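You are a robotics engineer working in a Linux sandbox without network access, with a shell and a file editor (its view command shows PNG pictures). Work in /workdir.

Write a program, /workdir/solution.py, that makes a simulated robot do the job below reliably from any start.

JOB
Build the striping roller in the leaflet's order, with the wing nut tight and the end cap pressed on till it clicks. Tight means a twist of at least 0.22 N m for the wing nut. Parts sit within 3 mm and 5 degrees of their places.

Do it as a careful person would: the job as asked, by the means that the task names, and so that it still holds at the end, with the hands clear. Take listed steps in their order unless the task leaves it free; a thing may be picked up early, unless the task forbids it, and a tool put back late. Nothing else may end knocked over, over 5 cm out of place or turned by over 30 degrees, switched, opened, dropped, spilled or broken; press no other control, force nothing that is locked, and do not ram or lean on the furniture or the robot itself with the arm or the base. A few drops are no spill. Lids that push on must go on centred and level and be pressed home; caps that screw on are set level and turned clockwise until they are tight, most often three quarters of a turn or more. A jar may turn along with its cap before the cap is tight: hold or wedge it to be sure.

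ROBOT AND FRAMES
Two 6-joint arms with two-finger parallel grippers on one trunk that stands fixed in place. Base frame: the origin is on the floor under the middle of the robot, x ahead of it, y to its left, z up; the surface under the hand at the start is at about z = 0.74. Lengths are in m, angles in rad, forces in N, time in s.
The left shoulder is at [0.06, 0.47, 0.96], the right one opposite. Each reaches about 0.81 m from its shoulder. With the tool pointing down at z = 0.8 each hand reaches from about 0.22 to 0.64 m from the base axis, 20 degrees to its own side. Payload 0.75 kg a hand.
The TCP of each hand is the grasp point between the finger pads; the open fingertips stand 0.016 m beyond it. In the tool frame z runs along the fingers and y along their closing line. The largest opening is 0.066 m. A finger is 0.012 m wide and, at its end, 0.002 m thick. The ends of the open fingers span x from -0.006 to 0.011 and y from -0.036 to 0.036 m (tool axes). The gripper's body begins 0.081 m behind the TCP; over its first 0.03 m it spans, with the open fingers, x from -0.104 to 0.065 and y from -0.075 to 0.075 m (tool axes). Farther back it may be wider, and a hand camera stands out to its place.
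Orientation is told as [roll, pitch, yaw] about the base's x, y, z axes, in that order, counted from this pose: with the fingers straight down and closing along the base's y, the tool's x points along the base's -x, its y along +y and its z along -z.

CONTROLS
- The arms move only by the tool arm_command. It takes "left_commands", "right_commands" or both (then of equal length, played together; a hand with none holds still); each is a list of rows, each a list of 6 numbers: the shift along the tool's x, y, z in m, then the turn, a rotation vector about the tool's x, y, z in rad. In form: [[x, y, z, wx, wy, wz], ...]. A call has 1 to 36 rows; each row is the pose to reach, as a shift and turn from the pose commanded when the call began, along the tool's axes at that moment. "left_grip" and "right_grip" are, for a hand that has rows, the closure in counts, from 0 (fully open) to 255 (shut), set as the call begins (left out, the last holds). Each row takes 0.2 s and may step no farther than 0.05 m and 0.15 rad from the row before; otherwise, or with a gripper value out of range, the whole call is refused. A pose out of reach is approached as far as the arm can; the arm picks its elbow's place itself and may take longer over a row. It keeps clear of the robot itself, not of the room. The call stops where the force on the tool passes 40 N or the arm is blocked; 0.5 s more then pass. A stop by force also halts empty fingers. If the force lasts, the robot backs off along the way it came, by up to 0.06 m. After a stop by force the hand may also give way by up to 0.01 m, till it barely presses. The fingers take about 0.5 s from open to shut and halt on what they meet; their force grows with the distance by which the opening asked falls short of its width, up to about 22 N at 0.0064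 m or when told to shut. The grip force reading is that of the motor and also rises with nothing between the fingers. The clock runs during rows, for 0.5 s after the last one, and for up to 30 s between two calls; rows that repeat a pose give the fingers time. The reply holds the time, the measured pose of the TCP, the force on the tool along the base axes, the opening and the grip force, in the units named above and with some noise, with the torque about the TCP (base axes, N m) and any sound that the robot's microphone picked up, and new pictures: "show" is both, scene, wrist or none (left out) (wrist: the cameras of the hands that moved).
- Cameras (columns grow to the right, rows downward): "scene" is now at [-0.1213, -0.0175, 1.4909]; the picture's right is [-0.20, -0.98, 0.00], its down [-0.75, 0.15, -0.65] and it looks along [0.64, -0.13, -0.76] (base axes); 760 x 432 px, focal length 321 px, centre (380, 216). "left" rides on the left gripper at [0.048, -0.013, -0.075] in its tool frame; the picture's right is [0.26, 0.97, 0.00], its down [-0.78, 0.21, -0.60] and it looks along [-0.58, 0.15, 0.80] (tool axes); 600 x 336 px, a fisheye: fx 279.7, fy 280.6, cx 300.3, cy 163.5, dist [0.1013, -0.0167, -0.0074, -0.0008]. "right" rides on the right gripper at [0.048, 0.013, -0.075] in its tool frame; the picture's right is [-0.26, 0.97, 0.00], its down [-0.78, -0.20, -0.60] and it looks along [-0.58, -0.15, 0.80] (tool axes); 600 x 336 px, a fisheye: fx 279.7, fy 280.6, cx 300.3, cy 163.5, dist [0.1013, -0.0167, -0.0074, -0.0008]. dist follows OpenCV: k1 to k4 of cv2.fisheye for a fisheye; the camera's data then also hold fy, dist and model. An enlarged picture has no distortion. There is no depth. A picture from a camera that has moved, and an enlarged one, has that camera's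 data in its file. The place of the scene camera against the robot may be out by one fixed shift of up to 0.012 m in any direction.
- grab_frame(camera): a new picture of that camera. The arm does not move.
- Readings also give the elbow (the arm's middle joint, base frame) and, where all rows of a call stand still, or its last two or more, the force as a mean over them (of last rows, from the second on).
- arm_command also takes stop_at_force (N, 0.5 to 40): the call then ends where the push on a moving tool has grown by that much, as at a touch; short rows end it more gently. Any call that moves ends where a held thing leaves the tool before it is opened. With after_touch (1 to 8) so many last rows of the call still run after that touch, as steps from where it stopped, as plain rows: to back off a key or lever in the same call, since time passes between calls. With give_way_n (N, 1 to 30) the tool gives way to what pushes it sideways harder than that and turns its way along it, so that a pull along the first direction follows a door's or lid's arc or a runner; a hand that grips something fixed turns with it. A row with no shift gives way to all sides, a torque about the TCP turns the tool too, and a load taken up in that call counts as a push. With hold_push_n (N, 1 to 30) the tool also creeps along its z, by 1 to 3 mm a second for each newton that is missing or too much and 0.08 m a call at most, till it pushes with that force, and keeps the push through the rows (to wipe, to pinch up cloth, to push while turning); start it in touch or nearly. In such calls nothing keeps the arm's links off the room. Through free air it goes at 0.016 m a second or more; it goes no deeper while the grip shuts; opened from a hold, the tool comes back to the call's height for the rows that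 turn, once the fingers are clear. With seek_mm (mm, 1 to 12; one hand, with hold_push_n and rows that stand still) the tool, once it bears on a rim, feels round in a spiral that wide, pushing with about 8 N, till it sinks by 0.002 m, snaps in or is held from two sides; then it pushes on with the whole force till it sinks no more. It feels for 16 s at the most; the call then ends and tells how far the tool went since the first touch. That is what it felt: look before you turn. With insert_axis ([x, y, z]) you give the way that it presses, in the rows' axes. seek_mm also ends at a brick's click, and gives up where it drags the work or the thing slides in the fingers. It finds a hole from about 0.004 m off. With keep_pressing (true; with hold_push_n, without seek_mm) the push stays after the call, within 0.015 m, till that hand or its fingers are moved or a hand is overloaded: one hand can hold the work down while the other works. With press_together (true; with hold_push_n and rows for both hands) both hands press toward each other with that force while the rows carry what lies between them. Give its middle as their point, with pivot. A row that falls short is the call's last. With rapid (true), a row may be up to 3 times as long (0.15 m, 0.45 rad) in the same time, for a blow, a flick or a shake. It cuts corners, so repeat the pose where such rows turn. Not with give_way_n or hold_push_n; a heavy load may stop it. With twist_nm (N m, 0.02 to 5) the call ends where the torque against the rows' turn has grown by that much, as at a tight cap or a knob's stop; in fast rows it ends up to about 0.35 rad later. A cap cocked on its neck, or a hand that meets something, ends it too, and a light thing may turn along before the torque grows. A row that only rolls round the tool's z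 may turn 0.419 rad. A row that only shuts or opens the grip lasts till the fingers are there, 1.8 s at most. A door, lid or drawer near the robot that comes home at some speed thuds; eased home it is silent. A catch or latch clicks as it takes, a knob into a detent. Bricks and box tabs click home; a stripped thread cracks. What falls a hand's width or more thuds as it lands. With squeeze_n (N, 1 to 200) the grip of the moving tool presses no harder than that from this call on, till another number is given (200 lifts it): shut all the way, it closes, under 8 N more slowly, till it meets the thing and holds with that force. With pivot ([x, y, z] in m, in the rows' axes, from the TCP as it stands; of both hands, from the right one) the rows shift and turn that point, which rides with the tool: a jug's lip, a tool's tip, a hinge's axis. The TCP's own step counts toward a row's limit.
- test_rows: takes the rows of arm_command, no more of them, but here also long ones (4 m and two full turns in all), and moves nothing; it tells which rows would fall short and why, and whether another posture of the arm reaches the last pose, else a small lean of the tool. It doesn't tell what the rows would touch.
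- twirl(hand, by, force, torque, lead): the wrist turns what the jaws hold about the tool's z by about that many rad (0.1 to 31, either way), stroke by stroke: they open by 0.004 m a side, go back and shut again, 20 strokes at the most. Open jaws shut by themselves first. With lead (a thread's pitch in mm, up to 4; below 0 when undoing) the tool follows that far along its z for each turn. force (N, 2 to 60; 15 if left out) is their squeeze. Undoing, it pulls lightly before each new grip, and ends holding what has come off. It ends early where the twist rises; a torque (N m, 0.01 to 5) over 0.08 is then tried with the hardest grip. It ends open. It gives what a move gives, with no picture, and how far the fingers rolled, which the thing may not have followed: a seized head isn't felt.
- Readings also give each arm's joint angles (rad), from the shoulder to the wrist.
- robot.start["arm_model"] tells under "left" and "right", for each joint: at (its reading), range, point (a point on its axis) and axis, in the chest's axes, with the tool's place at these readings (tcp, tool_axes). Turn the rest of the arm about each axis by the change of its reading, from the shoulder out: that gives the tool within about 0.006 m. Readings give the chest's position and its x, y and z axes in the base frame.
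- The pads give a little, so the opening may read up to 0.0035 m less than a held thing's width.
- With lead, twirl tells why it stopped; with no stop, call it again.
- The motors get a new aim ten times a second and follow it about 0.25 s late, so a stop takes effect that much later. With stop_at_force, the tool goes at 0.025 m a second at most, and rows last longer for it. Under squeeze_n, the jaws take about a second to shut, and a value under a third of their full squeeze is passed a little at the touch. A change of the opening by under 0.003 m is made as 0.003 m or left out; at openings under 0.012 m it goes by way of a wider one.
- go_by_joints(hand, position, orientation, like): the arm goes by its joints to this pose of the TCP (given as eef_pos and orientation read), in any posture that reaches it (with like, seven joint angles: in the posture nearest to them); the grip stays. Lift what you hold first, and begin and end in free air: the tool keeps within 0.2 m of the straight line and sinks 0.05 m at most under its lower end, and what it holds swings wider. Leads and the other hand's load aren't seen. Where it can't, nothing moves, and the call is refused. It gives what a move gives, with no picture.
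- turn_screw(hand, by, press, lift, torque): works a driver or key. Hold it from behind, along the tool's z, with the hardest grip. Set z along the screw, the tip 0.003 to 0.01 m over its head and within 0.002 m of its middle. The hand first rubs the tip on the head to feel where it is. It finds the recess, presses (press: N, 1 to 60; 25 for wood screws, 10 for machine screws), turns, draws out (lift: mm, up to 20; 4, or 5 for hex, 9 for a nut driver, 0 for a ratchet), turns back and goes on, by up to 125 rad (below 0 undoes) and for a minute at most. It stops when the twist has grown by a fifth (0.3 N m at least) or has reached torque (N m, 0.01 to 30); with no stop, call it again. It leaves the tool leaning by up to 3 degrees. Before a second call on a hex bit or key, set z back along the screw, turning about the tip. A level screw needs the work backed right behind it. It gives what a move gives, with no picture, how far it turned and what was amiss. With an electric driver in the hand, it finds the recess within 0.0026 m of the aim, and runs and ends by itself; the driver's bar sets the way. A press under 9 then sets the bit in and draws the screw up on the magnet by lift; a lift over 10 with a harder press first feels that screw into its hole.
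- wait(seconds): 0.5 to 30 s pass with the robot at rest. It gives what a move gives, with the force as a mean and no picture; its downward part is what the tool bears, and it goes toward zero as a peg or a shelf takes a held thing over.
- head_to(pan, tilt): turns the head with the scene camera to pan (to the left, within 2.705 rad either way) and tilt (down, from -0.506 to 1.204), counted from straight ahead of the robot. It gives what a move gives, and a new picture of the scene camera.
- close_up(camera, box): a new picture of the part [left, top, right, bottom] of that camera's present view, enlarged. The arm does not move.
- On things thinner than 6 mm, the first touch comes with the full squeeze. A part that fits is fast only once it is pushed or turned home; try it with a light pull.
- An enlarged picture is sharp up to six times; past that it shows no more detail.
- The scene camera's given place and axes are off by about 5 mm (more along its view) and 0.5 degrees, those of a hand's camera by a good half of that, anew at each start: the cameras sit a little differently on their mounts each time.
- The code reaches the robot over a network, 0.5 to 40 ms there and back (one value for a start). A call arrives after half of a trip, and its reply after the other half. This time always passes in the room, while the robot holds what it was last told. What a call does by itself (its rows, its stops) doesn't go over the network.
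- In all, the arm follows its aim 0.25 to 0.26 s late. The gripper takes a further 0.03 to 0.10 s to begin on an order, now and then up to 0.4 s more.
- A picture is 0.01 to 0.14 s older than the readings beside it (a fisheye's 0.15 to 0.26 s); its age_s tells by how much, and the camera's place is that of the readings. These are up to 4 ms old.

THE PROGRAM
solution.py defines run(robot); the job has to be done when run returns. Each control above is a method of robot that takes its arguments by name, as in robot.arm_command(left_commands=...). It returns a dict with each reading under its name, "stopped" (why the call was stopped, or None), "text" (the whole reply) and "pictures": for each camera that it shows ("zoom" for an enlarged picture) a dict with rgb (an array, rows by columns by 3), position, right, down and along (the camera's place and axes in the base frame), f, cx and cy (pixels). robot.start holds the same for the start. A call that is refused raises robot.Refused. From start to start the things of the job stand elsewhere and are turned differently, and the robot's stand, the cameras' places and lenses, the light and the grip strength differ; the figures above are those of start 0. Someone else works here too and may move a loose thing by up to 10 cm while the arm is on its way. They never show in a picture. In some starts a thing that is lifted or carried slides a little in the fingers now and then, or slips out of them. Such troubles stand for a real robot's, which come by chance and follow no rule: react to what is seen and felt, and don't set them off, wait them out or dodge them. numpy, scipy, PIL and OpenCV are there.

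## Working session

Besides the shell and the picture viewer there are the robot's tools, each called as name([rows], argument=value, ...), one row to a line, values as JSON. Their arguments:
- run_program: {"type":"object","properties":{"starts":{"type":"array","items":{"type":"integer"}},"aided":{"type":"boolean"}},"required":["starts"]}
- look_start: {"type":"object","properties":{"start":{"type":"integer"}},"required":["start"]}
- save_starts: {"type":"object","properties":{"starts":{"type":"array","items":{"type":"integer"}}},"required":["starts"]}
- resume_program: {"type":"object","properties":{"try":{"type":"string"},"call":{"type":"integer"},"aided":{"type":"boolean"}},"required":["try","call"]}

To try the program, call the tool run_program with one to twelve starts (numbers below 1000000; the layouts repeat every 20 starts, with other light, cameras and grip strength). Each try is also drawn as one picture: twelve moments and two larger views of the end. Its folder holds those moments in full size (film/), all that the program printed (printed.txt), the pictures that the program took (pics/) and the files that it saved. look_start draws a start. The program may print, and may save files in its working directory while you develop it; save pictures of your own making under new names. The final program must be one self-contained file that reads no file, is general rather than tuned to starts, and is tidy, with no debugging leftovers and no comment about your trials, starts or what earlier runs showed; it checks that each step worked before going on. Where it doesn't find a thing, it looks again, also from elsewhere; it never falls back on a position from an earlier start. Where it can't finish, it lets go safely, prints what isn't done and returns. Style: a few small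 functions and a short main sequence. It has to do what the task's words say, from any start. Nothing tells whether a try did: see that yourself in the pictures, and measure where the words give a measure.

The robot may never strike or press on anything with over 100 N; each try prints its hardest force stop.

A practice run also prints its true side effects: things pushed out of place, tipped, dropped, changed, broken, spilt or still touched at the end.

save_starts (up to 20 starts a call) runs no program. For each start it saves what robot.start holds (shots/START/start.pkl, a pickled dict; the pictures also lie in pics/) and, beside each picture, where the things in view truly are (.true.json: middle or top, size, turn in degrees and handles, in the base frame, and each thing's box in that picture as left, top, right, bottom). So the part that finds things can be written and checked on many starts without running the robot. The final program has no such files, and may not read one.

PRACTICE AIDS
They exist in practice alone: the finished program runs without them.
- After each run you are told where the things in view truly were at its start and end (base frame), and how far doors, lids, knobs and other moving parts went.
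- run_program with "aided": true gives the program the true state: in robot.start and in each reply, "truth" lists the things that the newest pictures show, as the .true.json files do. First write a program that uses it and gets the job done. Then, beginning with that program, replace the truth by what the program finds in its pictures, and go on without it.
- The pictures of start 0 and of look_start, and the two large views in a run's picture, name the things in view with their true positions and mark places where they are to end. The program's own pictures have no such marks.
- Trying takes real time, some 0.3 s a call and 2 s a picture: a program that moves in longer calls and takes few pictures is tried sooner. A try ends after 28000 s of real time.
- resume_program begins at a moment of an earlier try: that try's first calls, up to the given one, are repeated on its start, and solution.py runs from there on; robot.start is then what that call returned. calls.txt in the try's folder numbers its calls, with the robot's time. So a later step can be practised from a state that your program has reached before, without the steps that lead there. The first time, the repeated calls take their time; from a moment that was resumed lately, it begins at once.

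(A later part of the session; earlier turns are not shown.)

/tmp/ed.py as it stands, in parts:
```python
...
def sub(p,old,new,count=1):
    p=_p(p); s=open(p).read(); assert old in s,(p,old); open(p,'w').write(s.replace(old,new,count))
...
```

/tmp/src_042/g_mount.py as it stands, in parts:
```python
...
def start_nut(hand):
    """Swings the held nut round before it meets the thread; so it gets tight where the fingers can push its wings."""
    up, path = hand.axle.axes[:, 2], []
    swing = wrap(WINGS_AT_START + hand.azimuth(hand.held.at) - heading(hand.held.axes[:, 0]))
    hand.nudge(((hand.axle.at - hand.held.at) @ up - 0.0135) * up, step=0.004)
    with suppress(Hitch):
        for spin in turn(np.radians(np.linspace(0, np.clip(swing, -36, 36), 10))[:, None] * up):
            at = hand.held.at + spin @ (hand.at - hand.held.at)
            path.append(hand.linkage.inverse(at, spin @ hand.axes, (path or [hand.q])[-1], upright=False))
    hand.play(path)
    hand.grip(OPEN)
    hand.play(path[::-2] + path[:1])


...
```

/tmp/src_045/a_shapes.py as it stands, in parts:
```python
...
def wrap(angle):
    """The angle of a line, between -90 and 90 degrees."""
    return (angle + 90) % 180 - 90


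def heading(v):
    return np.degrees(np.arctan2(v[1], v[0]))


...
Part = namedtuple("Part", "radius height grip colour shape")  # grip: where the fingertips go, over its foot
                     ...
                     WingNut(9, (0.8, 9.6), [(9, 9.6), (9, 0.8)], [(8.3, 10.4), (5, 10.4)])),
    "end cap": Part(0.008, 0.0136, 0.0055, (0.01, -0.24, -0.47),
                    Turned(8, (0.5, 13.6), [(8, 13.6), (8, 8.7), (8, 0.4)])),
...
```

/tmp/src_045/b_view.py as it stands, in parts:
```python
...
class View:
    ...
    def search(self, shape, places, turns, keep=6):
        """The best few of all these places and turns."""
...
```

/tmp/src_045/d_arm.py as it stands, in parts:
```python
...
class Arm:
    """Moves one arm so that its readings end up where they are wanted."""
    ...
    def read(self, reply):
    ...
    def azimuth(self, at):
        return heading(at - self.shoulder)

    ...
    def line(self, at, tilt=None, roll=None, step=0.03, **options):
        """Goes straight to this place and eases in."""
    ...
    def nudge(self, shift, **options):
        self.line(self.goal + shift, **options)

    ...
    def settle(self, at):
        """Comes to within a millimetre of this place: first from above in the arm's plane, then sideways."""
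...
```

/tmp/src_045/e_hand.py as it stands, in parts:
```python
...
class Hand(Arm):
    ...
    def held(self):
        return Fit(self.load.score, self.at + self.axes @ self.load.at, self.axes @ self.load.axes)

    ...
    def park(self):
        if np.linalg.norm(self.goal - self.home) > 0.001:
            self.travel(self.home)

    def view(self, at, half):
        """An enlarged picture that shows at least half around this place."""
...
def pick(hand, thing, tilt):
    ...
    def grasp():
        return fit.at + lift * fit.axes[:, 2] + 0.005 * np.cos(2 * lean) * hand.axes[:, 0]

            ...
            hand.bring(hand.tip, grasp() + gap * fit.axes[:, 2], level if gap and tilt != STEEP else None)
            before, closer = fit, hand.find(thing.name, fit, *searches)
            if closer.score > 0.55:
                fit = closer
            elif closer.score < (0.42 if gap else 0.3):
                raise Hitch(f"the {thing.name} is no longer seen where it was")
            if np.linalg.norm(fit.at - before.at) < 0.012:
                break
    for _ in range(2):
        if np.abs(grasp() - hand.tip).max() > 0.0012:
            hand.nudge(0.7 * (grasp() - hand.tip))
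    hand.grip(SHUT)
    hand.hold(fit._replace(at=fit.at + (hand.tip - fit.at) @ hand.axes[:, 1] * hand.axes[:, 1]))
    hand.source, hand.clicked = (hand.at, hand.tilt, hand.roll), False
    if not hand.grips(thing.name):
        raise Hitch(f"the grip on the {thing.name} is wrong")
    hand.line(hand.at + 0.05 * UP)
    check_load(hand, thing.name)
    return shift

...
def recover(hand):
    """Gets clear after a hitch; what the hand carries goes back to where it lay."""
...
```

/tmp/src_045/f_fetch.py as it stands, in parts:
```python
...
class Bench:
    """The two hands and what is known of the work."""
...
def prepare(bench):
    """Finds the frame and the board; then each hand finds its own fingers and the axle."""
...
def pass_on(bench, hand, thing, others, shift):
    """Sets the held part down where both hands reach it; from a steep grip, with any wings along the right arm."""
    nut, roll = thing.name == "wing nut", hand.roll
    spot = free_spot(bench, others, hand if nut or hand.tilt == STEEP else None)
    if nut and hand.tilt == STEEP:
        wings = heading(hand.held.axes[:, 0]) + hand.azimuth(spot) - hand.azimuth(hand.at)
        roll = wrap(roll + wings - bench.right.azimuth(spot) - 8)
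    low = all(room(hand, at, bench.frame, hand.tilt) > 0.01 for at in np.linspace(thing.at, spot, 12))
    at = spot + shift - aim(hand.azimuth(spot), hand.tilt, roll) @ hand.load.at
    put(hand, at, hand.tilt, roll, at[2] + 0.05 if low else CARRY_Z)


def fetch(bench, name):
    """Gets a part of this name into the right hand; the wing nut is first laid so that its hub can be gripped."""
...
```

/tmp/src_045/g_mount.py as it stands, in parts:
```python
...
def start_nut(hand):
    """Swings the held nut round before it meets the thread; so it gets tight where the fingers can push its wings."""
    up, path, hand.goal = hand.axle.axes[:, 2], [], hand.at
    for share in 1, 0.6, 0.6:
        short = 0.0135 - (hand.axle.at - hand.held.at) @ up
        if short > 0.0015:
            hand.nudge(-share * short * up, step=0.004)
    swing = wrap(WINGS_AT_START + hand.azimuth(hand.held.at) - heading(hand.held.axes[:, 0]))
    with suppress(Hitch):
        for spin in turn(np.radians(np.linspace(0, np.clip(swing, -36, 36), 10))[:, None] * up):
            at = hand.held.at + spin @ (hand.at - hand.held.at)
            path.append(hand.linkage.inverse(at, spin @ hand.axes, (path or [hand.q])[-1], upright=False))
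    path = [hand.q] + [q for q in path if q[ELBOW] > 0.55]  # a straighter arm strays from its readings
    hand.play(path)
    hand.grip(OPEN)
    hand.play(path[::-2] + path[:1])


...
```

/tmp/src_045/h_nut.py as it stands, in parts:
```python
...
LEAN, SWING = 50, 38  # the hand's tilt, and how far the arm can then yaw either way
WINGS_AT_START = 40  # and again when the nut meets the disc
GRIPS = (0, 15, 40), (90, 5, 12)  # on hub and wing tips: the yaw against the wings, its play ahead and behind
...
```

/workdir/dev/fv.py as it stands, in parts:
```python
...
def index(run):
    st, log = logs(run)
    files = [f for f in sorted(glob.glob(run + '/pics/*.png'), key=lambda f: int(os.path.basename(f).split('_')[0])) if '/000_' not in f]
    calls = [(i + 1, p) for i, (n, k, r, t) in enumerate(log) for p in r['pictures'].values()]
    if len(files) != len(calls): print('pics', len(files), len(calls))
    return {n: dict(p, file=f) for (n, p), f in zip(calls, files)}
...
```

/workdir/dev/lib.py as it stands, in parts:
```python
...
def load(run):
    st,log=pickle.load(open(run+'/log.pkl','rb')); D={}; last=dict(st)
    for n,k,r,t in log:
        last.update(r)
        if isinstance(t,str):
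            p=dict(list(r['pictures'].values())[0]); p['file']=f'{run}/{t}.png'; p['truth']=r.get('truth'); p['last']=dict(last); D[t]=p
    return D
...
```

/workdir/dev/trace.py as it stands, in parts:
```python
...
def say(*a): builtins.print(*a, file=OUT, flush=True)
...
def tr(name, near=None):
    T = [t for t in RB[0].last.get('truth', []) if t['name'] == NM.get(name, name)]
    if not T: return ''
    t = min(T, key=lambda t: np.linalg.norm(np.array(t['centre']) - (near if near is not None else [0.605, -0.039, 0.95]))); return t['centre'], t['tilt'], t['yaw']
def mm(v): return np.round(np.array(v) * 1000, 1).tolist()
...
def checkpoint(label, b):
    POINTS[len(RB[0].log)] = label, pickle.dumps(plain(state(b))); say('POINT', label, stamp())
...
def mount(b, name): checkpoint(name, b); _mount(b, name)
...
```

```bash
cd /workdir; cat /tmp/tw.py; python3 /tmp/tw.py '045*' | cut -c1-220 | head -80; for s in 65 72; do awk '/POINT tighten/,/POINT end cap/' runs/045_start$s/log.txt | tail -22 | cut -c1-220; done
```

```text
import pickle,glob,re,numpy as np,sys
np.set_printoptions(precision=2,suppress=True,linewidth=220)
for f in sorted(glob.glob('/workdir/runs/%s_start*/log.txt'%(sys.argv[1] if len(sys.argv)>1 else '04[125]'))):
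    st,log=pickle.load(open(f.replace('.txt','.pkl'),'rb')); L=open(f).read().split('\n')
    K=[int(re.match(r'\s+#(\d+)',x)[1]) for x in L if ' stroke ' in x and 'True' in x]
    S=[x for x in L if 'see_nut' in x and 'HITCH' not in x]
    if len(K)<2: continue
    phase=float(S[0].split(',')[-1].strip(' )'))
    def steps(n):
        out=[]; i=n-1
        while log[i][0]=='wait':
            out.append((np.degrees(log[i][2]['right_orientation'][2]),log[i-1][2]['right_wrist_torque'][2],log[i][2]['right_wrist_torque'][2])); i-=2
        return np.array(out[::-1])
    end=[t for r in log[K[-1]:] for t in r[2].get('truth',[]) if t['name']=='wing nut']
    if not end: continue
    fin=end[0]['yaw']; past=(phase-fin+60)%180-60
    A=steps(K[-1]); B=np.vstack([s for s in (steps(k) for k in K[:-1]) if len(s)])
    ang=past-(A[:,0]-A[-1,0])
    print(f.split('/')[-2],'phase',phase,'past %.0f'%past,'free move %.2f rest %.2f'%(np.median(B[:,1]),np.median(B[:,2])),'ang',ang.round(),'move',A[:,1],'rest',A[:,2])
045_start63 phase 74.0 past 36 free move 0.18 rest 0.15 ang [23. 29. 36.] move [0.45 0.52 0.67] rest [0.24 0.31 0.46]
045_start64 phase 75.0 past 32 free move 0.16 rest 0.17 ang [26. 32.] move [0.41 0.57] rest [0.14 0.41]
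045_start65 phase 60.0 past 34 free move 0.12 rest 0.11 ang [ 7. 13. 21. 27. 34.] move [0.19 0.26 0.36 0.47 0.55] rest [0.11 0.15 0.21 0.25 0.34]
045_start66 phase 54.0 past 29 free move 0.13 rest 0.12 ang [ 3.  9. 16. 23. 29.] move [0.08 0.26 0.32 0.43 0.46] rest [-0.02  0.19  0.2   0.31  0.35]
045_start67 phase 80.0 past 39 free move 0.15 rest 0.13 ang [26. 32. 39.] move [0.41 0.57 0.63] rest [0.21 0.35 0.4 ]
045_start68 phase 45.0 past 21 free move 0.16 rest 0.14 ang [-5.  1.  8. 15. 21.] move [0.08 0.25 0.28 0.33 0.41] rest [0.07 0.15 0.19 0.21 0.31]
045_start69 phase 69.0 past 36 free move 0.10 rest 0.09 ang [17. 24. 30. 36.] move [0.25 0.36 0.45 0.56] rest [0.09 0.17 0.27 0.4 ]
045_start70 phase 48.0 past 25 free move 0.14 rest 0.13 ang [-2.  5. 12. 18. 25.] move [0.15 0.24 0.29 0.39 0.47] rest [0.08 0.17 0.16 0.29 0.31]
045_start71 phase 78.0 past 38 free move 0.13 rest 0.13 ang [25. 31. 38.] move [0.43 0.55 0.59] rest [0.27 0.32 0.45]
045_start72 phase 61.0 past 34 free move 0.12 rest 0.10 ang [ 6. 13. 20. 27. 34.] move [0.16 0.3  0.4  0.49 0.61] rest [0.11 0.18 0.24 0.27 0.31]
045_start73 phase 50.0 past 24 free move 0.14 rest 0.10 ang [-2.  4. 11. 18. 24.] move [0.07 0.21 0.29 0.35 0.42] rest [0.07 0.13 0.24 0.28 0.3 ]
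045_start74 phase 56.0 past 32 free move 0.14 rest 0.14 ang [ 6. 13. 19. 26. 32.] move [0.18 0.31 0.45 0.52 0.62] rest [0.05 0.2  0.3  0.38 0.46]
  #1101 t1546 sweep f472 [] -17 -> -24 0.0161 [-7.4, -8.6, 0.9] [0.15, 0.01, 0.11]
  #1103 t1550 sweep f472 [] -24 -> -31 0.0161 [-8.6, -10.1, 1.5] [0.15, -0.02, 0.12]
  #1105 t1552 sweep f472 [] -31 -> -38 0.0161 [-8.9, -11.1, 1.2] [0.12, -0.04, 0.12]
  #1106 t1554 stroke f472 [] True (np.float64(-38.0), np.float64(0.1511388955791694))
  #1107 t1559 sweep f472 [] -38 -> 38 0.0655 [-11.1, -4.8, -0.4] [-0.03, -0.15, -0.11]
  #1108 t1559 see_nut f472 [0.55, 0.61, 0.58, 0.51] [0.8, -0.6, -0.9] tip [-1.0, -2.8, 2.6] wings -60 gap -0.4 ([0.606, -0.039, 0.909], 0, 162.0)
  #1109 t1563 sweep f476 [] 38 -> -10 0.0406 [-8.4, -6.8, 1.9] [0.18, -0.04, 0.08]
  #1111 t1566 sweep f476 [] -10 -> -17 0.0406 [-7.7, -7.9, 1.3] [0.2, -0.03, 0.08]
  #1113 t1569 sweep f476 [] -17 -> -24 0.0406 [-7.8, -8.9, 2.0] [0.14, 0.04, 0.13]
  #1115 t1572 sweep f476 [] -24 -> -31 0.0406 [-8.1, -9.6, 1.3] [0.1, 0.05, 0.15]
  #1117 t1575 sweep f476 [] -31 -> -38 0.0406 [-9.8, -11.9, -0.2] [0.15, -0.14, 0.15]
  #1118 t1577 stroke f476 [] True (np.float64(-38.0), np.float64(0.1301261331506537))
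  #1119 t1582 sweep f476 [] -38 -> 38 0.0655 [-12.2, -6.5, 0.5] [-0.03, -0.12, -0.09]
  #1120 t1582 see_nut f476 [0.41, 0.46, 0.67, 0.54] [-0.3, -0.6, 0.9] tip [-0.1, -3.6, 2.1] wings 48 gap -0.5 ([0.605, -0.039, 0.908], 0, 86.0)
  #1121 t1586 sweep f480 [] 38 -> -10 0.0157 [-8.5, -8.6, 1.0] [0.19, 0.04, 0.19]
  #1123 t1589 sweep f480 [] -10 -> -17 0.0157 [-8.4, -8.7, 0.5] [0.18, 0.01, 0.26]
  #1125 t1592 sweep f480 [] -17 -> -24 0.0157 [-6.4, -9.3, 0.0] [0.29, -0.03, 0.36]
  #1127 t1595 sweep f480 [] -24 -> -31 0.0161 [-7.7, -10.2, -0.1] [0.3, -0.05, 0.47]
  #1129 t1598 sweep f480 [] -31 -> -38 0.0161 [-8.5, -10.9, -1.4] [0.26, -0.06, 0.55]
  #1130 t1600 stroke f480 [] True (np.float64(-38.0), np.float64(0.3414777678543766))
  #1135 t1609 recover f480 [] right
POINT end cap #1135 t1609
  #1096 t1565 sweep f472 [] -17 -> -24 0.0156 [-8.5, -7.9, 2.4] [0.17, -0.07, 0.13]
  #1098 t1568 sweep f472 [] -24 -> -31 0.0156 [-7.9, -9.2, 2.2] [0.17, -0.01, 0.12]
  #1100 t1571 sweep f472 [] -31 -> -38 0.0156 [-9.1, -10.5, 2.7] [0.17, 0.01, 0.12]
  #1101 t1573 stroke f472 [] True (np.float64(-38.0), np.float64(0.12036544922391773))
  #1102 t1578 sweep f472 [] -38 -> 38 0.0658 [-9.8, -5.1, 1.1] [-0.04, -0.15, -0.09]
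  #1103 t1578 see_nut f472 [0.51, 0.63, 0.65, 0.53] [1.2, 0.4, 0.7] tip [-0.3, -3.9, 2.5] wings -60 gap -0.4 ([0.605, -0.039, 0.909], 0, 162.0)
  #1104 t1582 sweep f476 [] 38 -> -10 0.0405 [-5.7, -6.6, -0.2] [0.05, -0.02, 0.04]
  #1106 t1585 sweep f476 [] -10 -> -17 0.0405 [-4.6, -6.1, 0.0] [0.0, -0.01, 0.1]
  #1108 t1588 sweep f476 [] -17 -> -24 0.0405 [-7.3, -9.2, -0.3] [0.09, -0.01, 0.13]
  #1110 t1590 sweep f476 [] -24 -> -31 0.0405 [-6.9, -9.1, -1.0] [0.07, 0.03, 0.17]
  #1112 t1594 sweep f476 [] -31 -> -38 0.0405 [-8.9, -10.7, -0.9] [0.1, 0.06, 0.18]
  #1113 t1596 stroke f476 [] True (np.float64(-38.0), np.float64(0.07208138744280693))
  #1114 t1600 sweep f476 [] -38 -> 38 0.066 [-11.4, -5.6, -0.6] [-0.05, -0.16, -0.11]
  #1115 t1600 see_nut f476 [0.36, 0.45, 0.69, 0.56] [0.2, 0.2, 0.3] tip [-0.0, -3.4, 3.4] wings 50 gap -0.4 ([0.605, -0.038, 0.908], 0, 87.0)
  #1116 t1604 sweep f480 [] 38 -> -10 0.0157 [-9.7, -8.6, -0.2] [0.23, -0.06, 0.16]
  #1118 t1607 sweep f480 [] -10 -> -17 0.0158 [-8.8, -9.8, -0.4] [0.24, -0.06, 0.3]
  #1120 t1610 sweep f480 [] -17 -> -24 0.0158 [-8.0, -10.1, 0.5] [0.25, 0.09, 0.4]
  #1122 t1613 sweep f480 [] -24 -> -31 0.0158 [-7.4, -9.9, 0.0] [0.3, -0.09, 0.49]
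  #1124 t1616 sweep f480 [] -31 -> -38 0.0159 [-9.5, -11.3, -0.3] [0.35, 0.02, 0.61]
  #1125 t1618 stroke f480 [] True (np.float64(-38.0), np.float64(0.30309598829196377))
  #1130 t1627 recover f480 [] right
POINT end cap #1130 t1627
```

```bash
cd /workdir; PYTHONPATH=/tmp python3 - <<'E'
from ed import *
sub('f_fetch.py',"bench.right.azimuth(spot) - 8)","bench.right.azimuth(spot) - 22)")
sub('h_nut.py',"WINGS_AT_START = 40","WINGS_AT_START = 30")
sub('g_mount.py','''    up, path, hand.goal = hand.axle.axes[:, 2], [], hand.at
    for share in 1, 0.6, 0.6:
        short = 0.0135 - (hand.axle.at - hand.held.at) @ up
        if short > 0.0015:
            hand.nudge(-share * short * up, step=0.004)
''','''    up, path = hand.axle.axes[:, 2], []
    short = 0.01 - (hand.axle.at - hand.held.at) @ up
    if short > 0:
        hand.line(hand.at - short * up, step=0.004)
''')
E
for r in runs/045_start* runs/043_start*; do echo == $r; awk '/POINT end cap/,0' $r/log.txt | grep -E "check_load|gauge|press|HITCH" | cut -c1-150 | head -7; done
```

```text
== runs/045_start63
  #1300 t1767 check_load f554 [0.87] 0.0143 [2.2, 1.2, 8.3] ([0.428, 0.07, 0.808], 1, -135.0)
  #1304 t1772 check_load f555 [0.83] 0.0143 [2.0, 1.5, 8.2] ([0.605, -0.037, 0.958], 1, -150.0)
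  #1309 t1777 gauge f557 [0.78, 0.58, 0.72] e [2.5, -5.2] gap 15.9 lean [-4.3, 0.0] ([0.6, -0.036, 0.95], 2, -149.0)
  #1312 t1779 gauge f560 [0.79, 0.92, 0.85] e [0.6, 3.2] gap 8.4 lean [1.7, -0.0] ([0.607, -0.043, 0.943], 2, -150.0)
  #1315 t1780 gauge f563 [0.77, 0.82, 0.82] e [-0.2, -0.9] gap 7.1 lean [0.3, -0.1] ([0.604, -0.038, 0.942], 0, -149.0)
  #1324 t1790 gauge f566 [0.8, 0.73] e [1.7, -0.9] gap -7.9 lean [-0.4, 0.1] ([0.605, -0.04, 0.927], 0, -150.0)
  #1332 t1802 press f568 [] True ([0.604, -0.039, 0.926], 1, -149.0)
== runs/045_start64
  #1520 t1990 check_load f678 [0.74] 0.0144 [-2.6, 0.2, 2.2] ([0.431, 0.071, 0.811], 0, -134.0)
  #1524 t1996 check_load f679 [0.72] 0.0144 [-2.9, 0.3, 2.2] ([0.604, -0.038, 0.962], 1, -149.0)
  #1529 t2001 gauge f681 [0.68, 0.7, 0.49] e [4.8, -4.3] gap 18.4 lean [4.9, 0.1] ([0.598, -0.039, 0.953], 1, -149.0)
  #1532 t2002 gauge f684 [0.68, 0.85, 0.54] e [1.3, -0.2] gap 6.9 lean [-4.5, -0.2] ([0.605, -0.039, 0.941], 5, -148.0)
  #1539 t2012 gauge HITCH the end cap cannot be made out over the axle fits 687 [0.67, 0.92, 0.62]
  #1575 t2067 press f690 [] False ([0.606, -0.041, 0.926], 7, -140.0)
== runs/045_start65
  #1150 t1626 check_load f484 [0.8] 0.0147 [-2.0, 0.6, 4.2] ([0.432, 0.07, 0.811], 0, -135.0)
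  #1153 t1631 check_load f485 [0.76] 0.0147 [-2.1, 0.5, 4.5] ([0.609, -0.039, 0.962], 0, -152.0)
  #1158 t1636 gauge f487 [0.73, 0.89, 0.92] e [1.9, 0.3] gap 16.9 lean [-2.6, 0.2] ([0.604, -0.04, 0.951], 2, -152.0)
  #1161 t1638 gauge f490 [0.68, 0.72, 0.78] e [0.8, -1.5] gap 8.2 lean [-0.9, 0.4] ([0.604, -0.038, 0.943], 0, -152.0)
  #1170 t1648 gauge f493 [0.72, 0.73, 0.87] e [-0.1, -0.5] gap 2.8 lean [0.6, 0.1] ([0.606, -0.039, 0.937], 1, -152.0)
  #1247 t1746 check_load f510 [0.76] 0.0147 [-0.6, 0.5, 1.7] ([0.438, 0.07, 0.811], 2, -137.0)
  #1250 t1751 check_load f511 [0.7] 0.0147 [-1.0, -0.0, 1.1] ([0.61, -0.038, 0.964], 1, -154.0)
== runs/045_start66
  #1334 t1796 check_load f567 [0.87] 0.0144 [1.5, -0.2, 7.6] ([0.429, 0.071, 0.81], 0, -135.0)
  #1337 t1800 check_load f568 [0.83] 0.0144 [1.6, -0.3, 7.8] ([0.609, -0.036, 0.959], 0, -153.0)
  #1342 t1805 gauge f570 [0.8, 0.88, 0.78] e [1.9, 1.7] gap 14.0 lean [-4.4, 0.6] ([0.605, -0.042, 0.949], 3, -154.0)
  #1345 t1807 gauge f573 [0.81, 0.82, 0.74] e [-0.5, -0.9] gap 8.2 lean [1.6, -0.2] ([0.604, -0.038, 0.942], 1, -153.0)
  #1348 t1808 gauge f576 [0.79, 0.9, 0.75] e [0.4, 0.7] gap 8.8 lean [-0.8, -0.2] ([0.605, -0.04, 0.943], 0, -153.0)
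  #1354 t1812 gauge f579 [0.77, 0.94, 0.67] e [0.2, 0.8] gap -0.0 lean [1.0, -0.5] ([0.605, -0.039, 0.935], 1, -153.0)
  #1360 t1820 gauge f582 [0.78, 0.89, 0.74] e [0.7, -0.8] gap 4.4 lean [-1.0, -0.3] ([0.604, -0.039, 0.939], 1, -153.0)
== runs/045_start67
  #1307 t1758 check_load f524 [0.86] 0.0144 [0.0, 0.5, 3.4] ([0.432, 0.072, 0.811], 0, -135.0)
  #1310 t1762 check_load f525 [0.82] 0.0144 [-0.2, 0.4, 3.5] ([0.606, -0.035, 0.964], 0, -151.0)
  #1315 t1767 gauge f527 [0.78, 0.92, 0.87] e [1.7, -0.2] gap 15.0 lean [-0.7, 0.2] ([0.604, -0.04, 0.949], 3, -152.0)
  #1322 t1774 gauge f530 [0.76, 0.9, 0.78] e [0.4, -0.5] gap 5.5 lean [-0.3, 0.2] ([0.605, -0.039, 0.94], 4, -152.0)
  #1325 t1776 gauge f533 [0.77, 0.82, 0.88] e [-0.4, 0.2] gap -6.6 lean [-4.4, 0.7] ([0.607, -0.04, 0.928], 3, -152.0)
  #1333 t1788 press f536 [] True ([0.606, -0.039, 0.926], 2, -152.0)
== runs/045_start68
  #1250 t1744 check_load f546 [0.83] 0.0144 [-0.0, 0.6, 5.8] ([0.435, 0.068, 0.809], 2, -137.0)
  #1253 t1749 check_load f547 [0.81] 0.0144 [-0.4, 0.5, 5.6] ([0.615, -0.038, 0.959], 2, -156.0)
  #1258 t1754 gauge f549 [0.71, 0.68, 0.83] e [3.3, -1.1] gap 13.6 lean [-2.0, 0.4] ([0.602, -0.04, 0.949], 1, -157.0)
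  #1261 t1756 gauge f552 [0.79, 0.69, 0.81] e [1.7, 0.6] gap 8.6 lean [1.2, -0.4] ([0.604, -0.04, 0.943], 1, -157.0)
  #1267 t1762 gauge f555 [0.78, 0.77, 0.76] e [1.6, 0.6] gap 1.9 lean [-1.8, 0.1] ([0.605, -0.04, 0.937], 1, -157.0)
  #1274 t1769 gauge f558 [0.79, 0.78, 0.78] e [-1.1, 0.3] gap -8.5 lean [0.5, -0.3] ([0.605, -0.037, 0.927], 1, -157.0)
  #1283 t1782 press f561 [] True ([0.605, -0.038, 0.926], 0, -157.0)
== runs/045_start69
  #1157 t1584 check_load f480 [0.82] 0.0144 [0.9, 0.3, 6.2] ([0.43, 0.071, 0.81], 0, -135.0)
  #1160 t1589 check_load f481 [0.79] 0.0144 [0.6, 0.4, 5.9] ([0.605, -0.037, 0.959], 0, -153.0)
  #1165 t1594 gauge f483 [0.76, 0.89, 0.82] e [4.0, 1.5] gap 13.9 lean [-3.7, 0.5] ([0.604, -0.042, 0.948], 3, -154.0)
  #1168 t1596 gauge f486 [0.77, 0.76, 0.82] e [0.1, -2.2] gap 8.4 lean [0.2, 0.4] ([0.604, -0.037, 0.943], 0, -153.0)
  #1185 t1610 gauge f489 [0.75, 0.81, 0.74] e [0.8, -0.7] gap -0.1 lean [-2.3, 0.5] ([0.605, -0.039, 0.935], 0, -153.0)
  #1191 t1616 gauge f492 [0.72, 0.83, 0.76] e [-0.4, 1.4] gap 2.6 lean [0.8, -0.3] ([0.605, -0.039, 0.938], 0, -154.0)
  #1195 t1619 gauge f495 [0.74, 0.8, 0.77] e [-3.8, -1.4] gap 0.2 lean [0.8, 0.0] ([0.607, -0.035, 0.935], 2, -153.0)
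== runs/045_start70
  #1339 t1746 check_load f649 [0.76] 0.0144 [-1.3, 0.6, 2.3] ([0.434, 0.068, 0.81], 1, -135.0)
  #1342 t1750 check_load f650 [0.74] 0.0144 [-1.2, 0.7, 2.4] ([0.609, -0.04, 0.965], 1, -151.0)
  #1347 t1755 gauge f652 [0.68, 0.88, 0.74] e [3.4, -0.3] gap 15.4 lean [-4.1, 0.5] ([0.602, -0.04, 0.95], 4, -151.0)
  #1350 t1757 gauge f655 [0.69, 0.87, 0.67] e [-0.5, 0.0] gap 9.5 lean [-3.8, 0.1] ([0.605, -0.038, 0.944], 0, -151.0)
  #1353 t1758 gauge f658 [0.73, 0.8, 0.77] e [-0.8, 1.1] gap 11.2 lean [1.2, -0.1] ([0.605, -0.039, 0.942], 4, -151.0)
  #1360 t1763 gauge f661 [0.72, 0.69, 0.7] e [-1.2, 0.0] gap 2.2 lean [10.0, -0.8] ([0.604, -0.04, 0.933], 4, -151.0)
  #1369 t1771 gauge f664 [0.74, 0.59, 0.72] e [-5.2, 0.6] gap -4.3 lean [6.1, -0.4] ([0.604, -0.04, 0.928], 4, -151.0)
== runs/045_start71
  #1177 t1691 check_load f513 [0.79] 0.0144 [-0.7, 1.0, 3.6] ([0.434, 0.069, 0.808], 1, -135.0)
  #1180 t1696 check_load f514 [0.78] 0.0144 [-0.5, 0.8, 3.5] ([0.61, -0.04, 0.964], 1, -152.0)
  #1185 t1701 gauge f516 [0.73, 0.56, 0.77] e [4.4, -2.4] gap 9.6 lean [-3.9, 0.8] ([0.6, -0.04, 0.944], 3, -154.0)
  #1188 t1703 gauge f519 [0.77, 0.61, 0.82] e [0.7, -1.0] gap 6.6 lean [0.5, 0.1] ([0.604, -0.039, 0.941], 2, -153.0)
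  #1201 t1715 gauge f522 [0.74, 0.79, 0.86] e [-1.5, 4.6] gap -8.7 lean [1.7, -0.5] ([0.605, -0.04, 0.928], 2, -153.0)
  #1210 t1729 press f525 [] True ([0.605, -0.04, 0.926], 2, -153.0)
== runs/045_start72
  #1145 t1644 check_load f484 [0.82] 0.0145 [-1.9, 0.4, 3.7] ([0.426, 0.074, 0.809], 0, -135.0)
  #1148 t1649 check_load f485 [0.81] 0.0145 [-1.2, 0.4, 3.7] ([0.603, -0.035, 0.966], 1, -151.0)
  #1153 t1654 gauge f487 [0.77, 0.9, 0.87] e [3.6, -0.1] gap 13.7 lean [-2.7, 0.3] ([0.603, -0.04, 0.948], 2, -151.0)
  #1156 t1656 gauge f490 [0.78, 0.92, 0.87] e [1.0, 1.3] gap 7.8 lean [0.6, -0.1] ([0.605, -0.039, 0.943], 0, -151.0)
  #1161 t1661 gauge f493 [0.72, 0.9, 0.86] e [0.3, 0.0] gap -7.9 lean [0.2, -0.3] ([0.605, -0.039, 0.927], 1, -151.0)
  #1168 t1672 press f496 [] True ([0.605, -0.039, 0.926], 0, -151.0)
== runs/045_start73
  #1044 t1482 check_load f454 [0.82] 0.0146 [-0.9, 0.5, 4.9] ([0.43, 0.071, 0.809], 0, -135.0)
  #1047 t1487 check_load f455 [0.79] 0.0146 [-0.5, 0.3, 5.0] ([0.612, -0.035, 0.96], 0, -153.0)
  #1052 t1492 gauge f457 [0.74, 0.7, 0.78] e [2.3, -0.1] gap 13.4 lean [-4.3, 0.6] ([0.604, -0.039, 0.948], 4, -154.0)
  #1055 t1494 gauge f460 [0.69, 0.69, 0.83] e [0.6, -1.3] gap 6.8 lean [-0.9, 0.1] ([0.604, -0.038, 0.941], 0, -153.0)
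  #1063 t1504 gauge f463 [0.71, 0.81, 0.9] e [-1.4, -0.2] gap -5.9 lean [-0.0, -0.3] ([0.605, -0.037, 0.929], 0, -153.0)
VARIANT weak press
  #1087 t1534 press f466 [] True ([0.603, -0.037, 0.926], 2, -154.0)
== runs/045_start74
  #1075 t1498 check_load f553 [0.78] 0.0145 [0.2, 0.5, 5.0] ([0.431, 0.072, 0.812], 1, -135.0)
  #1078 t1502 check_load f554 [0.82] 0.0143 [-0.0, 0.8, 7.3] ([0.605, -0.039, 0.959], 1, -155.0)
  #1083 t1507 gauge f556 [0.84, 0.88, 0.85] e [3.9, -1.0] gap 13.9 lean [-4.3, 0.1] ([0.602, -0.04, 0.949], 4, -156.0)
  #1086 t1509 gauge f559 [0.81, 0.84, 0.82] e [0.1, 0.6] gap 8.1 lean [0.5, 0.1] ([0.605, -0.04, 0.943], 0, -156.0)
  #1093 t1516 gauge f562 [0.8, 0.87, 0.76] e [-0.2, 0.8] gap 1.7 lean [-0.2, -0.1] ([0.604, -0.039, 0.936], 0, -156.0)
  #1099 t1523 gauge f565 [0.82, 0.94, 0.81] e [-0.0, -0.0] gap -6.8 lean [-0.2, 0.1] ([0.604, -0.039, 0.928], 0, -156.0)
  #1108 t1537 press f568 [] True ([0.603, -0.038, 0.926], 2, -157.0)
== runs/043_start51
  #40 t61 check_load f11 [0.83] 0.0146 [-0.1, 0.6, 3.5] ([0.43, 0.071, 0.81], 0, -135.0)
  #44 t66 check_load f12 [0.77] 0.0146 [-0.9, 0.6, 3.5] ([0.607, -0.036, 0.961], 0, -153.0)
  #49 t71 gauge f14 [0.76, 0.93, 0.93] e [4.0, 0.2] gap 16.3 lean [-2.1, 0.4] ([0.602, -0.041, 0.949], 2, -153.0)
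  #52 t73 gauge f17 [0.75, 0.92, 0.8] e [1.3, 0.8] gap 8.1 lean [-0.5, -0.2] ([0.604, -0.04, 0.94], 0, -152.0)
  #59 t78 gauge f20 [0.64, 0.7, 0.79] e [-2.5, 0.5] gap -1.4 lean [2.1, -0.6] ([0.603, -0.038, 0.932], 0, -152.0)
  #68 t89 gauge f23 [0.72, 0.73, 0.81] e [3.2, -1.8] gap 5.5 lean [0.0, 0.0] ([0.601, -0.04, 0.938], 1, -152.0)
  #73 t94 gauge f26 [0.71, 0.91, 0.95] e [0.0, 0.2] gap 3.7 lean [0.4, -0.3] ([0.604, -0.039, 0.937], 1, -153.0)
== runs/043_start52
  #33 t54 pick HITCH the end cap is no longer seen where it was fits 7 [0.9, 0.12, 0.42]
  #55 t82 check_load f14 [0.85] 0.0146 [-0.5, 0.0, 3.4] ([0.447, 0.022, 0.809], 1, -126.0)
  #58 t86 check_load f15 [0.7] 0.0146 [-1.6, 0.1, 3.5] ([0.605, -0.038, 0.963], 2, -138.0)
  #63 t92 gauge f17 [0.72, 0.94, 0.77] e [4.7, -3.9] gap 10.5 lean [-3.2, 1.0] ([0.599, -0.039, 0.945], 3, -138.0)
  #66 t93 gauge f20 [0.75, 0.98, 0.85] e [1.6, 3.1] gap 9.1 lean [1.7, -0.4] ([0.605, -0.042, 0.944], 1, -137.0)
  #69 t94 gauge f23 [0.73, 0.96, 0.86] e [-1.8, -2.3] gap 9.2 lean [0.9, -0.2] ([0.604, -0.036, 0.943], 1, -137.0)
  #80 t106 gauge f26 [0.7, 0.96, 0.74] e [1.1, -1.0] gap 1.4 lean [-2.7, 0.3] ([0.604, -0.039, 0.935], 1, -137.0)
== runs/043_start53
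  #40 t60 check_load f11 [0.78] 0.0146 [-0.7, 0.6, 2.3] ([0.431, 0.07, 0.81], 1, -136.0)
  #43 t65 check_load f12 [0.74] 0.0146 [-0.8, 0.4, 2.7] ([0.612, -0.04, 0.964], 0, -154.0)
  #48 t70 gauge f14 [0.71, 0.88, 0.94] e [2.6, 0.5] gap 14.9 lean [-3.3, 0.9] ([0.603, -0.04, 0.949], 2, -154.0)
  #51 t72 gauge f17 [0.73, 0.81, 0.84] e [-0.2, -2.0] gap 6.7 lean [0.6, -0.1] ([0.603, -0.037, 0.941], 1, -153.0)
  #67 t90 gauge f20 [0.7, 0.92, 0.88] e [0.2, 0.4] gap -7.8 lean [2.2, -0.7] ([0.605, -0.039, 0.928], 1, -153.0)
  #71 t97 press f23 [] True ([0.604, -0.039, 0.926], 1, -153.0)
   after press ([0.604, -0.039, 0.926], 1, -153.0)
== runs/043_start54
  #40 t62 check_load f11 [0.8] 0.0146 [-0.2, 0.9, 5.1] ([0.428, 0.073, 0.81], 0, -135.0)
  #43 t66 check_load f12 [0.8] 0.0146 [0.2, 0.6, 4.9] ([0.61, -0.038, 0.963], 0, -153.0)
  #48 t71 gauge f14 [0.74, 0.83, 0.89] e [0.9, -1.3] gap 12.2 lean [-3.7, 0.4] ([0.603, -0.038, 0.947], 3, -156.0)
  #51 t73 gauge f17 [0.75, 0.74, 0.79] e [0.8, 0.7] gap 7.1 lean [0.4, 0.0] ([0.604, -0.04, 0.941], 1, -156.0)
  #59 t80 gauge f20 [0.7, 0.78, 0.86] e [-1.0, -0.0] gap -7.4 lean [0.6, -0.2] ([0.605, -0.038, 0.927], 1, -156.0)
  #68 t94 press f23 [] True ([0.604, -0.039, 0.926], 0, -156.0)
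   after press ([0.604, -0.039, 0.926], 0, -156.0)
== runs/043_start55
  #40 t61 check_load f11 [0.83] 0.0145 [-0.6, 0.1, 2.6] ([0.432, 0.07, 0.809], 0, -135.0)
  #43 t66 check_load f12 [0.82] 0.0145 [-0.3, -0.0, 3.0] ([0.612, -0.034, 0.962], 0, -152.0)
  #48 t71 gauge f14 [0.75, 0.98, 0.89] e [-1.3, -0.8] gap 17.1 lean [-3.6, 0.4] ([0.605, -0.037, 0.951], 3, -153.0)
  #51 t73 gauge f17 [0.75, 0.98, 0.92] e [0.0, 0.9] gap 6.9 lean [-0.2, 0.1] ([0.605, -0.04, 0.942], 0, -153.0)
  #59 t80 gauge f20 [0.74, 0.93, 0.73] e [0.3, 0.1] gap -7.8 lean [-0.4, 0.0] ([0.605, -0.039, 0.927], 0, -153.0)
VARIANT weak press
  #80 t107 press f25 [] True ([0.604, -0.039, 0.926], 0, -155.0)
== runs/043_start56
  #38 t58 check_load f11 [0.81] 0.0144 [-0.3, 0.9, 2.5] ([0.434, 0.071, 0.811], 0, -135.0)
  #42 t64 check_load f12 [0.83] 0.0144 [0.2, 0.3, 2.8] ([0.604, -0.042, 0.963], 1, -157.0)
  #47 t69 gauge f14 [0.75, 0.94, 0.94] e [2.2, 0.9] gap 13.4 lean [-1.2, 0.1] ([0.604, -0.041, 0.948], 0, -158.0)
  #57 t83 gauge f17 [0.74, 0.91, 0.88] e [-0.2, -0.6] gap 5.4 lean [-2.6, 0.4] ([0.605, -0.039, 0.94], 1, -157.0)
  #62 t86 gauge f20 [0.74, 0.93, 0.73] e [-0.4, -0.3] gap -7.6 lean [-1.4, 0.1] ([0.604, -0.038, 0.927], 1, -157.0)
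  #72 t101 press f23 [] True ([0.604, -0.039, 0.926], 0, -158.0)
   after press ([0.604, -0.039, 0.926], 0, -158.0)
== runs/043_start57
  #40 t60 check_load f11 [0.81] 0.0145 [0.3, 0.3, 4.4] ([0.434, 0.069, 0.812], 1, -135.0)
  #43 t65 check_load f12 [0.75] 0.0145 [0.4, 0.3, 4.2] ([0.608, -0.039, 0.964], 1, -153.0)
  #48 t70 gauge f14 [0.72, 0.8, 0.9] e [2.8, -0.8] gap 15.3 lean [-0.4, 0.1] ([0.602, -0.04, 0.95], 1, -154.0)
  #58 t79 gauge f17 [0.68, 0.8, 0.79] e [0.9, -0.4] gap -1.0 lean [-1.7, 0.3] ([0.604, -0.039, 0.934], 1, -154.0)
  #67 t87 gauge f20 [0.74, 0.68, 0.86] e [-0.9, -0.1] gap 4.5 lean [-1.9, 0.5] ([0.605, -0.039, 0.939], 1, -154.0)
  #77 t99 gauge f23 [0.71, 0.73, 0.83] e [0.5, -0.3] gap -6.0 lean [-2.5, 0.7] ([0.605, -0.039, 0.929], 1, -154.0)
  #82 t107 press f26 [] True ([0.605, -0.039, 0.926], 1, -154.0)
== runs/043_start58
  #41 t62 check_load f11 [0.8] 0.0146 [-0.7, 0.8, 2.8] ([0.433, 0.069, 0.81], 1, -135.0)
  #45 t68 check_load f12 [0.79] 0.0146 [-0.6, 0.7, 2.9] ([0.612, -0.034, 0.963], 1, -153.0)
  #50 t73 gauge f14 [0.73, 0.78, 0.86] e [3.5, -0.4] gap 14.8 lean [-1.0, 0.3] ([0.602, -0.041, 0.95], 1, -154.0)
  #54 t77 gauge f17 [0.7, 0.59, 0.85] e [0.3, -0.2] gap 1.8 lean [-1.3, 0.5] ([0.604, -0.039, 0.937], 1, -154.0)
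  #61 t86 gauge f20 [0.68, 0.79, 0.89] e [0.0, 0.1] gap -6.5 lean [-0.8, 0.4] ([0.604, -0.039, 0.929], 1, -154.0)
  #68 t97 press f23 [] True ([0.604, -0.039, 0.926], 0, -154.0)
   after press ([0.604, -0.039, 0.926], 0, -154.0)
== runs/043_start59
  #40 t60 check_load f11 [0.74] 0.0144 [-1.5, 0.8, 1.9] ([0.432, 0.069, 0.81], 2, -135.0)
  #43 t65 check_load f12 [0.71] 0.0144 [-1.8, 0.4, 2.1] ([0.614, -0.036, 0.965], 3, -151.0)
  #48 t70 gauge f14 [0.7, 0.97, 0.63] e [3.0, -3.0] gap 16.3 lean [-6.1, 1.0] ([0.601, -0.038, 0.951], 3, -149.0)
  #51 t72 gauge f17 [0.71, 0.96, 0.65] e [-4.0, 4.8] gap 11.5 lean [22.4, -1.9] ([0.606, -0.043, 0.941], 3, -149.0)
  #94 t137 press f22 [] False ([0.435, 0.074, 0.76], 0, -136.0)
   after press ([0.435, 0.074, 0.76], 0, -136.0)
  #118 t163 find_axle HITCH the axle was not found fits 26 [0.74]
== runs/043_start60
  #39 t60 check_load f11 [0.79] 0.0148 [-0.3, 0.4, 4.4] ([0.435, 0.069, 0.812], 1, -135.0)
  #42 t65 check_load f12 [0.69] 0.0148 [-1.3, 0.7, 4.4] ([0.605, -0.047, 0.968], 1, -154.0)
  #47 t70 gauge f14 [0.75, 0.77, 0.87] e [3.4, 4.1] gap 17.2 lean [-0.5, 1.0] ([0.604, -0.044, 0.95], 2, -157.0)
  #56 t78 gauge f17 [0.71, 0.87, 0.83] e [0.4, -0.6] gap -1.6 lean [-2.9, 1.5] ([0.603, -0.037, 0.933], 2, -157.0)
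  #70 t92 gauge f20 [0.68, 0.85, 0.88] e [0.6, -0.9] gap 0.8 lean [-1.7, 1.3] ([0.603, -0.038, 0.935], 2, -157.0)
  #82 t103 gauge f23 [0.73, 0.79, 0.85] e [-0.6, 1.2] gap 1.1 lean [-2.2, 1.3] ([0.605, -0.038, 0.935], 3, -157.0)
  #91 t111 gauge f26 [0.71, 0.85, 0.83] e [1.4, -0.6] gap -0.8 lean [-2.1, 1.3] ([0.604, -0.039, 0.933], 3, -157.0)
== runs/043_start61
  #41 t62 check_load f11 [0.71] 0.0144 [-2.1, 0.7, 2.8] ([0.432, 0.07, 0.813], 0, -136.0)
  #44 t66 check_load f12 [0.7] 0.0144 [-1.5, 1.0, 1.8] ([0.611, -0.042, 0.963], 0, -154.0)
  #49 t71 gauge f14 [0.7, 0.81, 0.84] e [1.5, 1.9] gap 17.4 lean [-1.7, 0.9] ([0.604, -0.041, 0.951], 3, -156.0)
  #52 t73 gauge f17 [0.68, 0.73, 0.88] e [0.5, -2.7] gap 8.0 lean [-0.5, 0.7] ([0.602, -0.037, 0.943], 2, -155.0)
  #66 t86 gauge f20 [0.67, 0.71, 0.85] e [-0.5, -0.2] gap -2.0 lean [0.9, 0.1] ([0.604, -0.038, 0.933], 1, -155.0)
  #73 t93 gauge f23 [0.65, 0.73, 0.91] e [-0.1, 0.6] gap 2.8 lean [0.6, -0.2] ([0.605, -0.039, 0.937], 2, -155.0)
  #76 t95 gauge f26 [0.68, 0.82, 0.83] e [-0.6, 0.3] gap -7.2 lean [-1.5, 0.8] ([0.605, -0.039, 0.927], 1, -155.0)
== runs/043_start62
  #39 t59 check_load f11 [0.82] 0.0144 [0.8, 0.7, 4.2] ([0.43, 0.073, 0.811], 0, -135.0)
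  #43 t65 check_load f12 [0.78] 0.0144 [0.7, 0.7, 3.5] ([0.606, -0.035, 0.96], 1, -151.0)
  #48 t70 gauge f14 [0.73, 0.96, 0.89] e [4.0, -2.4] gap 16.9 lean [-3.1, 0.3] ([0.601, -0.038, 0.95], 1, -151.0)
  #51 t72 gauge f17 [0.71, 0.97, 0.79] e [-0.6, 2.4] gap 9.0 lean [-0.0, -0.2] ([0.606, -0.04, 0.943], 2, -151.0)
  #57 t75 gauge f20 [0.65, 0.96, 0.89] e [1.0, 1.5] gap 0.1 lean [0.7, -0.2] ([0.604, -0.04, 0.935], 1, -151.0)
  #64 t81 gauge f23 [0.71, 0.88, 0.83] e [-0.8, -0.9] gap 1.9 lean [0.7, -0.1] ([0.604, -0.038, 0.937], 1, -151.0)
  #70 t88 gauge f26 [0.68, 0.81, 0.75] e [-2.9, -2.0] gap 0.7 lean [3.0, -0.4] ([0.605, -0.036, 0.935], 3, -151.0)
```

```bash
cd /workdir; cat > /tmp/capz.py <<'E'
import pickle,glob,re,numpy as np,sys
from scipy.spatial.transform import Rotation
np.set_printoptions(precision=1,suppress=True,linewidth=220)
DOWN=np.diag([-1.,1,-1])
for f in sorted(sum((glob.glob('/workdir/runs/%s_start*/log.txt'%g) for g in sys.argv[1:]),[])):
    st,log=pickle.load(open(f.replace('.txt','.pkl'),'rb')); F=pickle.load(open(f.replace('log.txt','fits.pkl'),'rb')); T=open(f).read()
    corner=np.array(eval(re.search(r'find_fingers.* right (\[.*\])',T)[1]))/1000
    T=T[T.index('POINT end cap'):]
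    m=re.search(r'#(\d+) t\d+ check_load f(\d+) \[.*?\] \S+ (\[.*?\])',T)
    n,fi=int(m[1]),int(m[2]); fit=F[fi-1]; 
    def tip(i):
        while 'right_eef_pos' not in log[i][2]: i-=1
        r=log[i][2]; A=Rotation.from_euler('xyz',r['right_orientation']).as_matrix()@DOWN
        return np.array(r['right_eef_pos'])+A@corner
    print(f.split('/')[-2],'check',eval(m[3])[2],'z by call', np.array([(tip(i)-fit[2][1])@fit[2][2][:,2] for i in range(fit[0]-1,n-2)])*1000, [round(float((F[k][2][1]-fit[2][1])[2])*1000,1) for k in (fi-3,fi-2)])
E
python3 /tmp/capz.py 043 045
```

```text
043_start51 check 3.5 z by call [2.1 3.  4.4 4.5] [-1.5, -0.8]
043_start52 check 3.4 z by call [2.6 5.  4.5 5. ] [-0.6, -0.3]
043_start53 check 2.3 z by call [1.9 6.1 3.3 3.4] [-0.6, -0.4]
043_start54 check 5.1 z by call [2.4 3.2 5.4 5.8] [-1.3, -0.8]
043_start55 check 2.6 z by call [2.4 3.3 3.8] [-1.0, -0.6]
043_start56 check 2.5 z by call [2.9 3.3] [0.1, -0.3]
043_start57 check 4.4 z by call [2.8 3.  5.2 6.4] [-0.4, -0.4]
043_start58 check 2.8 z by call [2.2 3.2 4.1] [-0.9, -0.3]
043_start59 check 1.9 z by call [3.5 4.3 3.5 4.1] [-1.3, -0.2]
043_start60 check 4.4 z by call [2.3 4.8 7. ] [0.5, -0.5]
043_start61 check 2.8 z by call [2.7 2.6 3.1 4.4] [-0.5, -0.5]
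043_start62 check 4.2 z by call [2.6 4.3 5.3] [-0.3, -0.6]
045_start63 check 8.3 z by call [3.5 6.7 9.5] [-0.3, -0.5]
045_start64 check 2.2 z by call [3.5 7.1 3.3 3.2] [0.7, -0.7]
045_start65 check 4.2 z by call [3.7 8.3 4.1 5.2] [-1.1, -0.4]
045_start66 check 7.6 z by call [2.6 4.3 8.1 8.7] [-0.7, -0.5]
045_start67 check 3.4 z by call [4.5 4.3] [-0.8, -0.3]
045_start68 check 5.8 z by call [3.8 4.7 6.2 6.7] [-0.7, -0.8]
045_start69 check 6.2 z by call [2.6 5.5 7.4] [-0.9, -1.1]
045_start70 check 2.3 z by call [2.6 7.2 3.  2.9] [-1.1, -0.7]
045_start71 check 3.6 z by call [4.6 5.1] [-1.1, -0.4]
045_start72 check 3.7 z by call [4.  7.2 4.1 4.5] [-0.4, -0.3]
045_start73 check 4.9 z by call [2.7 6.8 6.3 5.4] [-1.2, -0.9]
045_start74 check 5.0 z by call [4.  6.6 5.8 6.2] [-1.3, -0.6]
```

```bash
cd /workdir; PYTHONPATH=/tmp python3 - <<'E'
from ed import *
sub('a_shapes.py','Part(0.008, 0.0136, 0.0055,','Part(0.008, 0.0136, 0.007,')
sub('e_hand.py','''    for _ in range(2):
        if np.abs(grasp() - hand.tip).max() > 0.0012:
            hand.nudge(0.7 * (grasp() - hand.tip))
''','''    if thing.name == "end cap":  # its foot has to show under the fingers
        hand.settle(hand.at + grasp() - hand.tip)
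    else:
        for _ in range(2):
            if np.abs(grasp() - hand.tip).max() > 0.0012:
                hand.nudge(0.7 * (grasp() - hand.tip))
''')
E
cat > /tmp/exp_nc.py <<'E'

_start_nut = start_nut
def start_nut(hand):
    say('   BEFORE', tr('wing nut'), mm((hand.axle.at - hand.held.at) @ hand.axle.axes[:, 2]), 'wings', wrap(heading(hand.held.axes[:, 0]) - hand.azimuth(hand.held.at)))
    def grip(s, c):
        s.view(s.held.at, 0.03); say('   SWUNG', tr('wing nut'), np.degrees(s.q)); _grip(s, c)
    _grip = Arm.grip; Arm.grip = grip
    try: _start_nut(hand)
    finally: Arm.grip = _grip
def main(rb):
    b = Bench(rb); prepare(b); b.bare = 0.027; mount(b, 'wing nut')
    for h in b.hands: h.park()
    checkpoint('end cap', b)
    for k in range(2):
        try:
            fetch(b, 'end cap')
        except Hitch as h: say('HITCH', h)
        for h in b.hands: recover(h)
E
sh build.sh dev/trace.py /tmp/exp_nc.py
```

```text
(no output)
```

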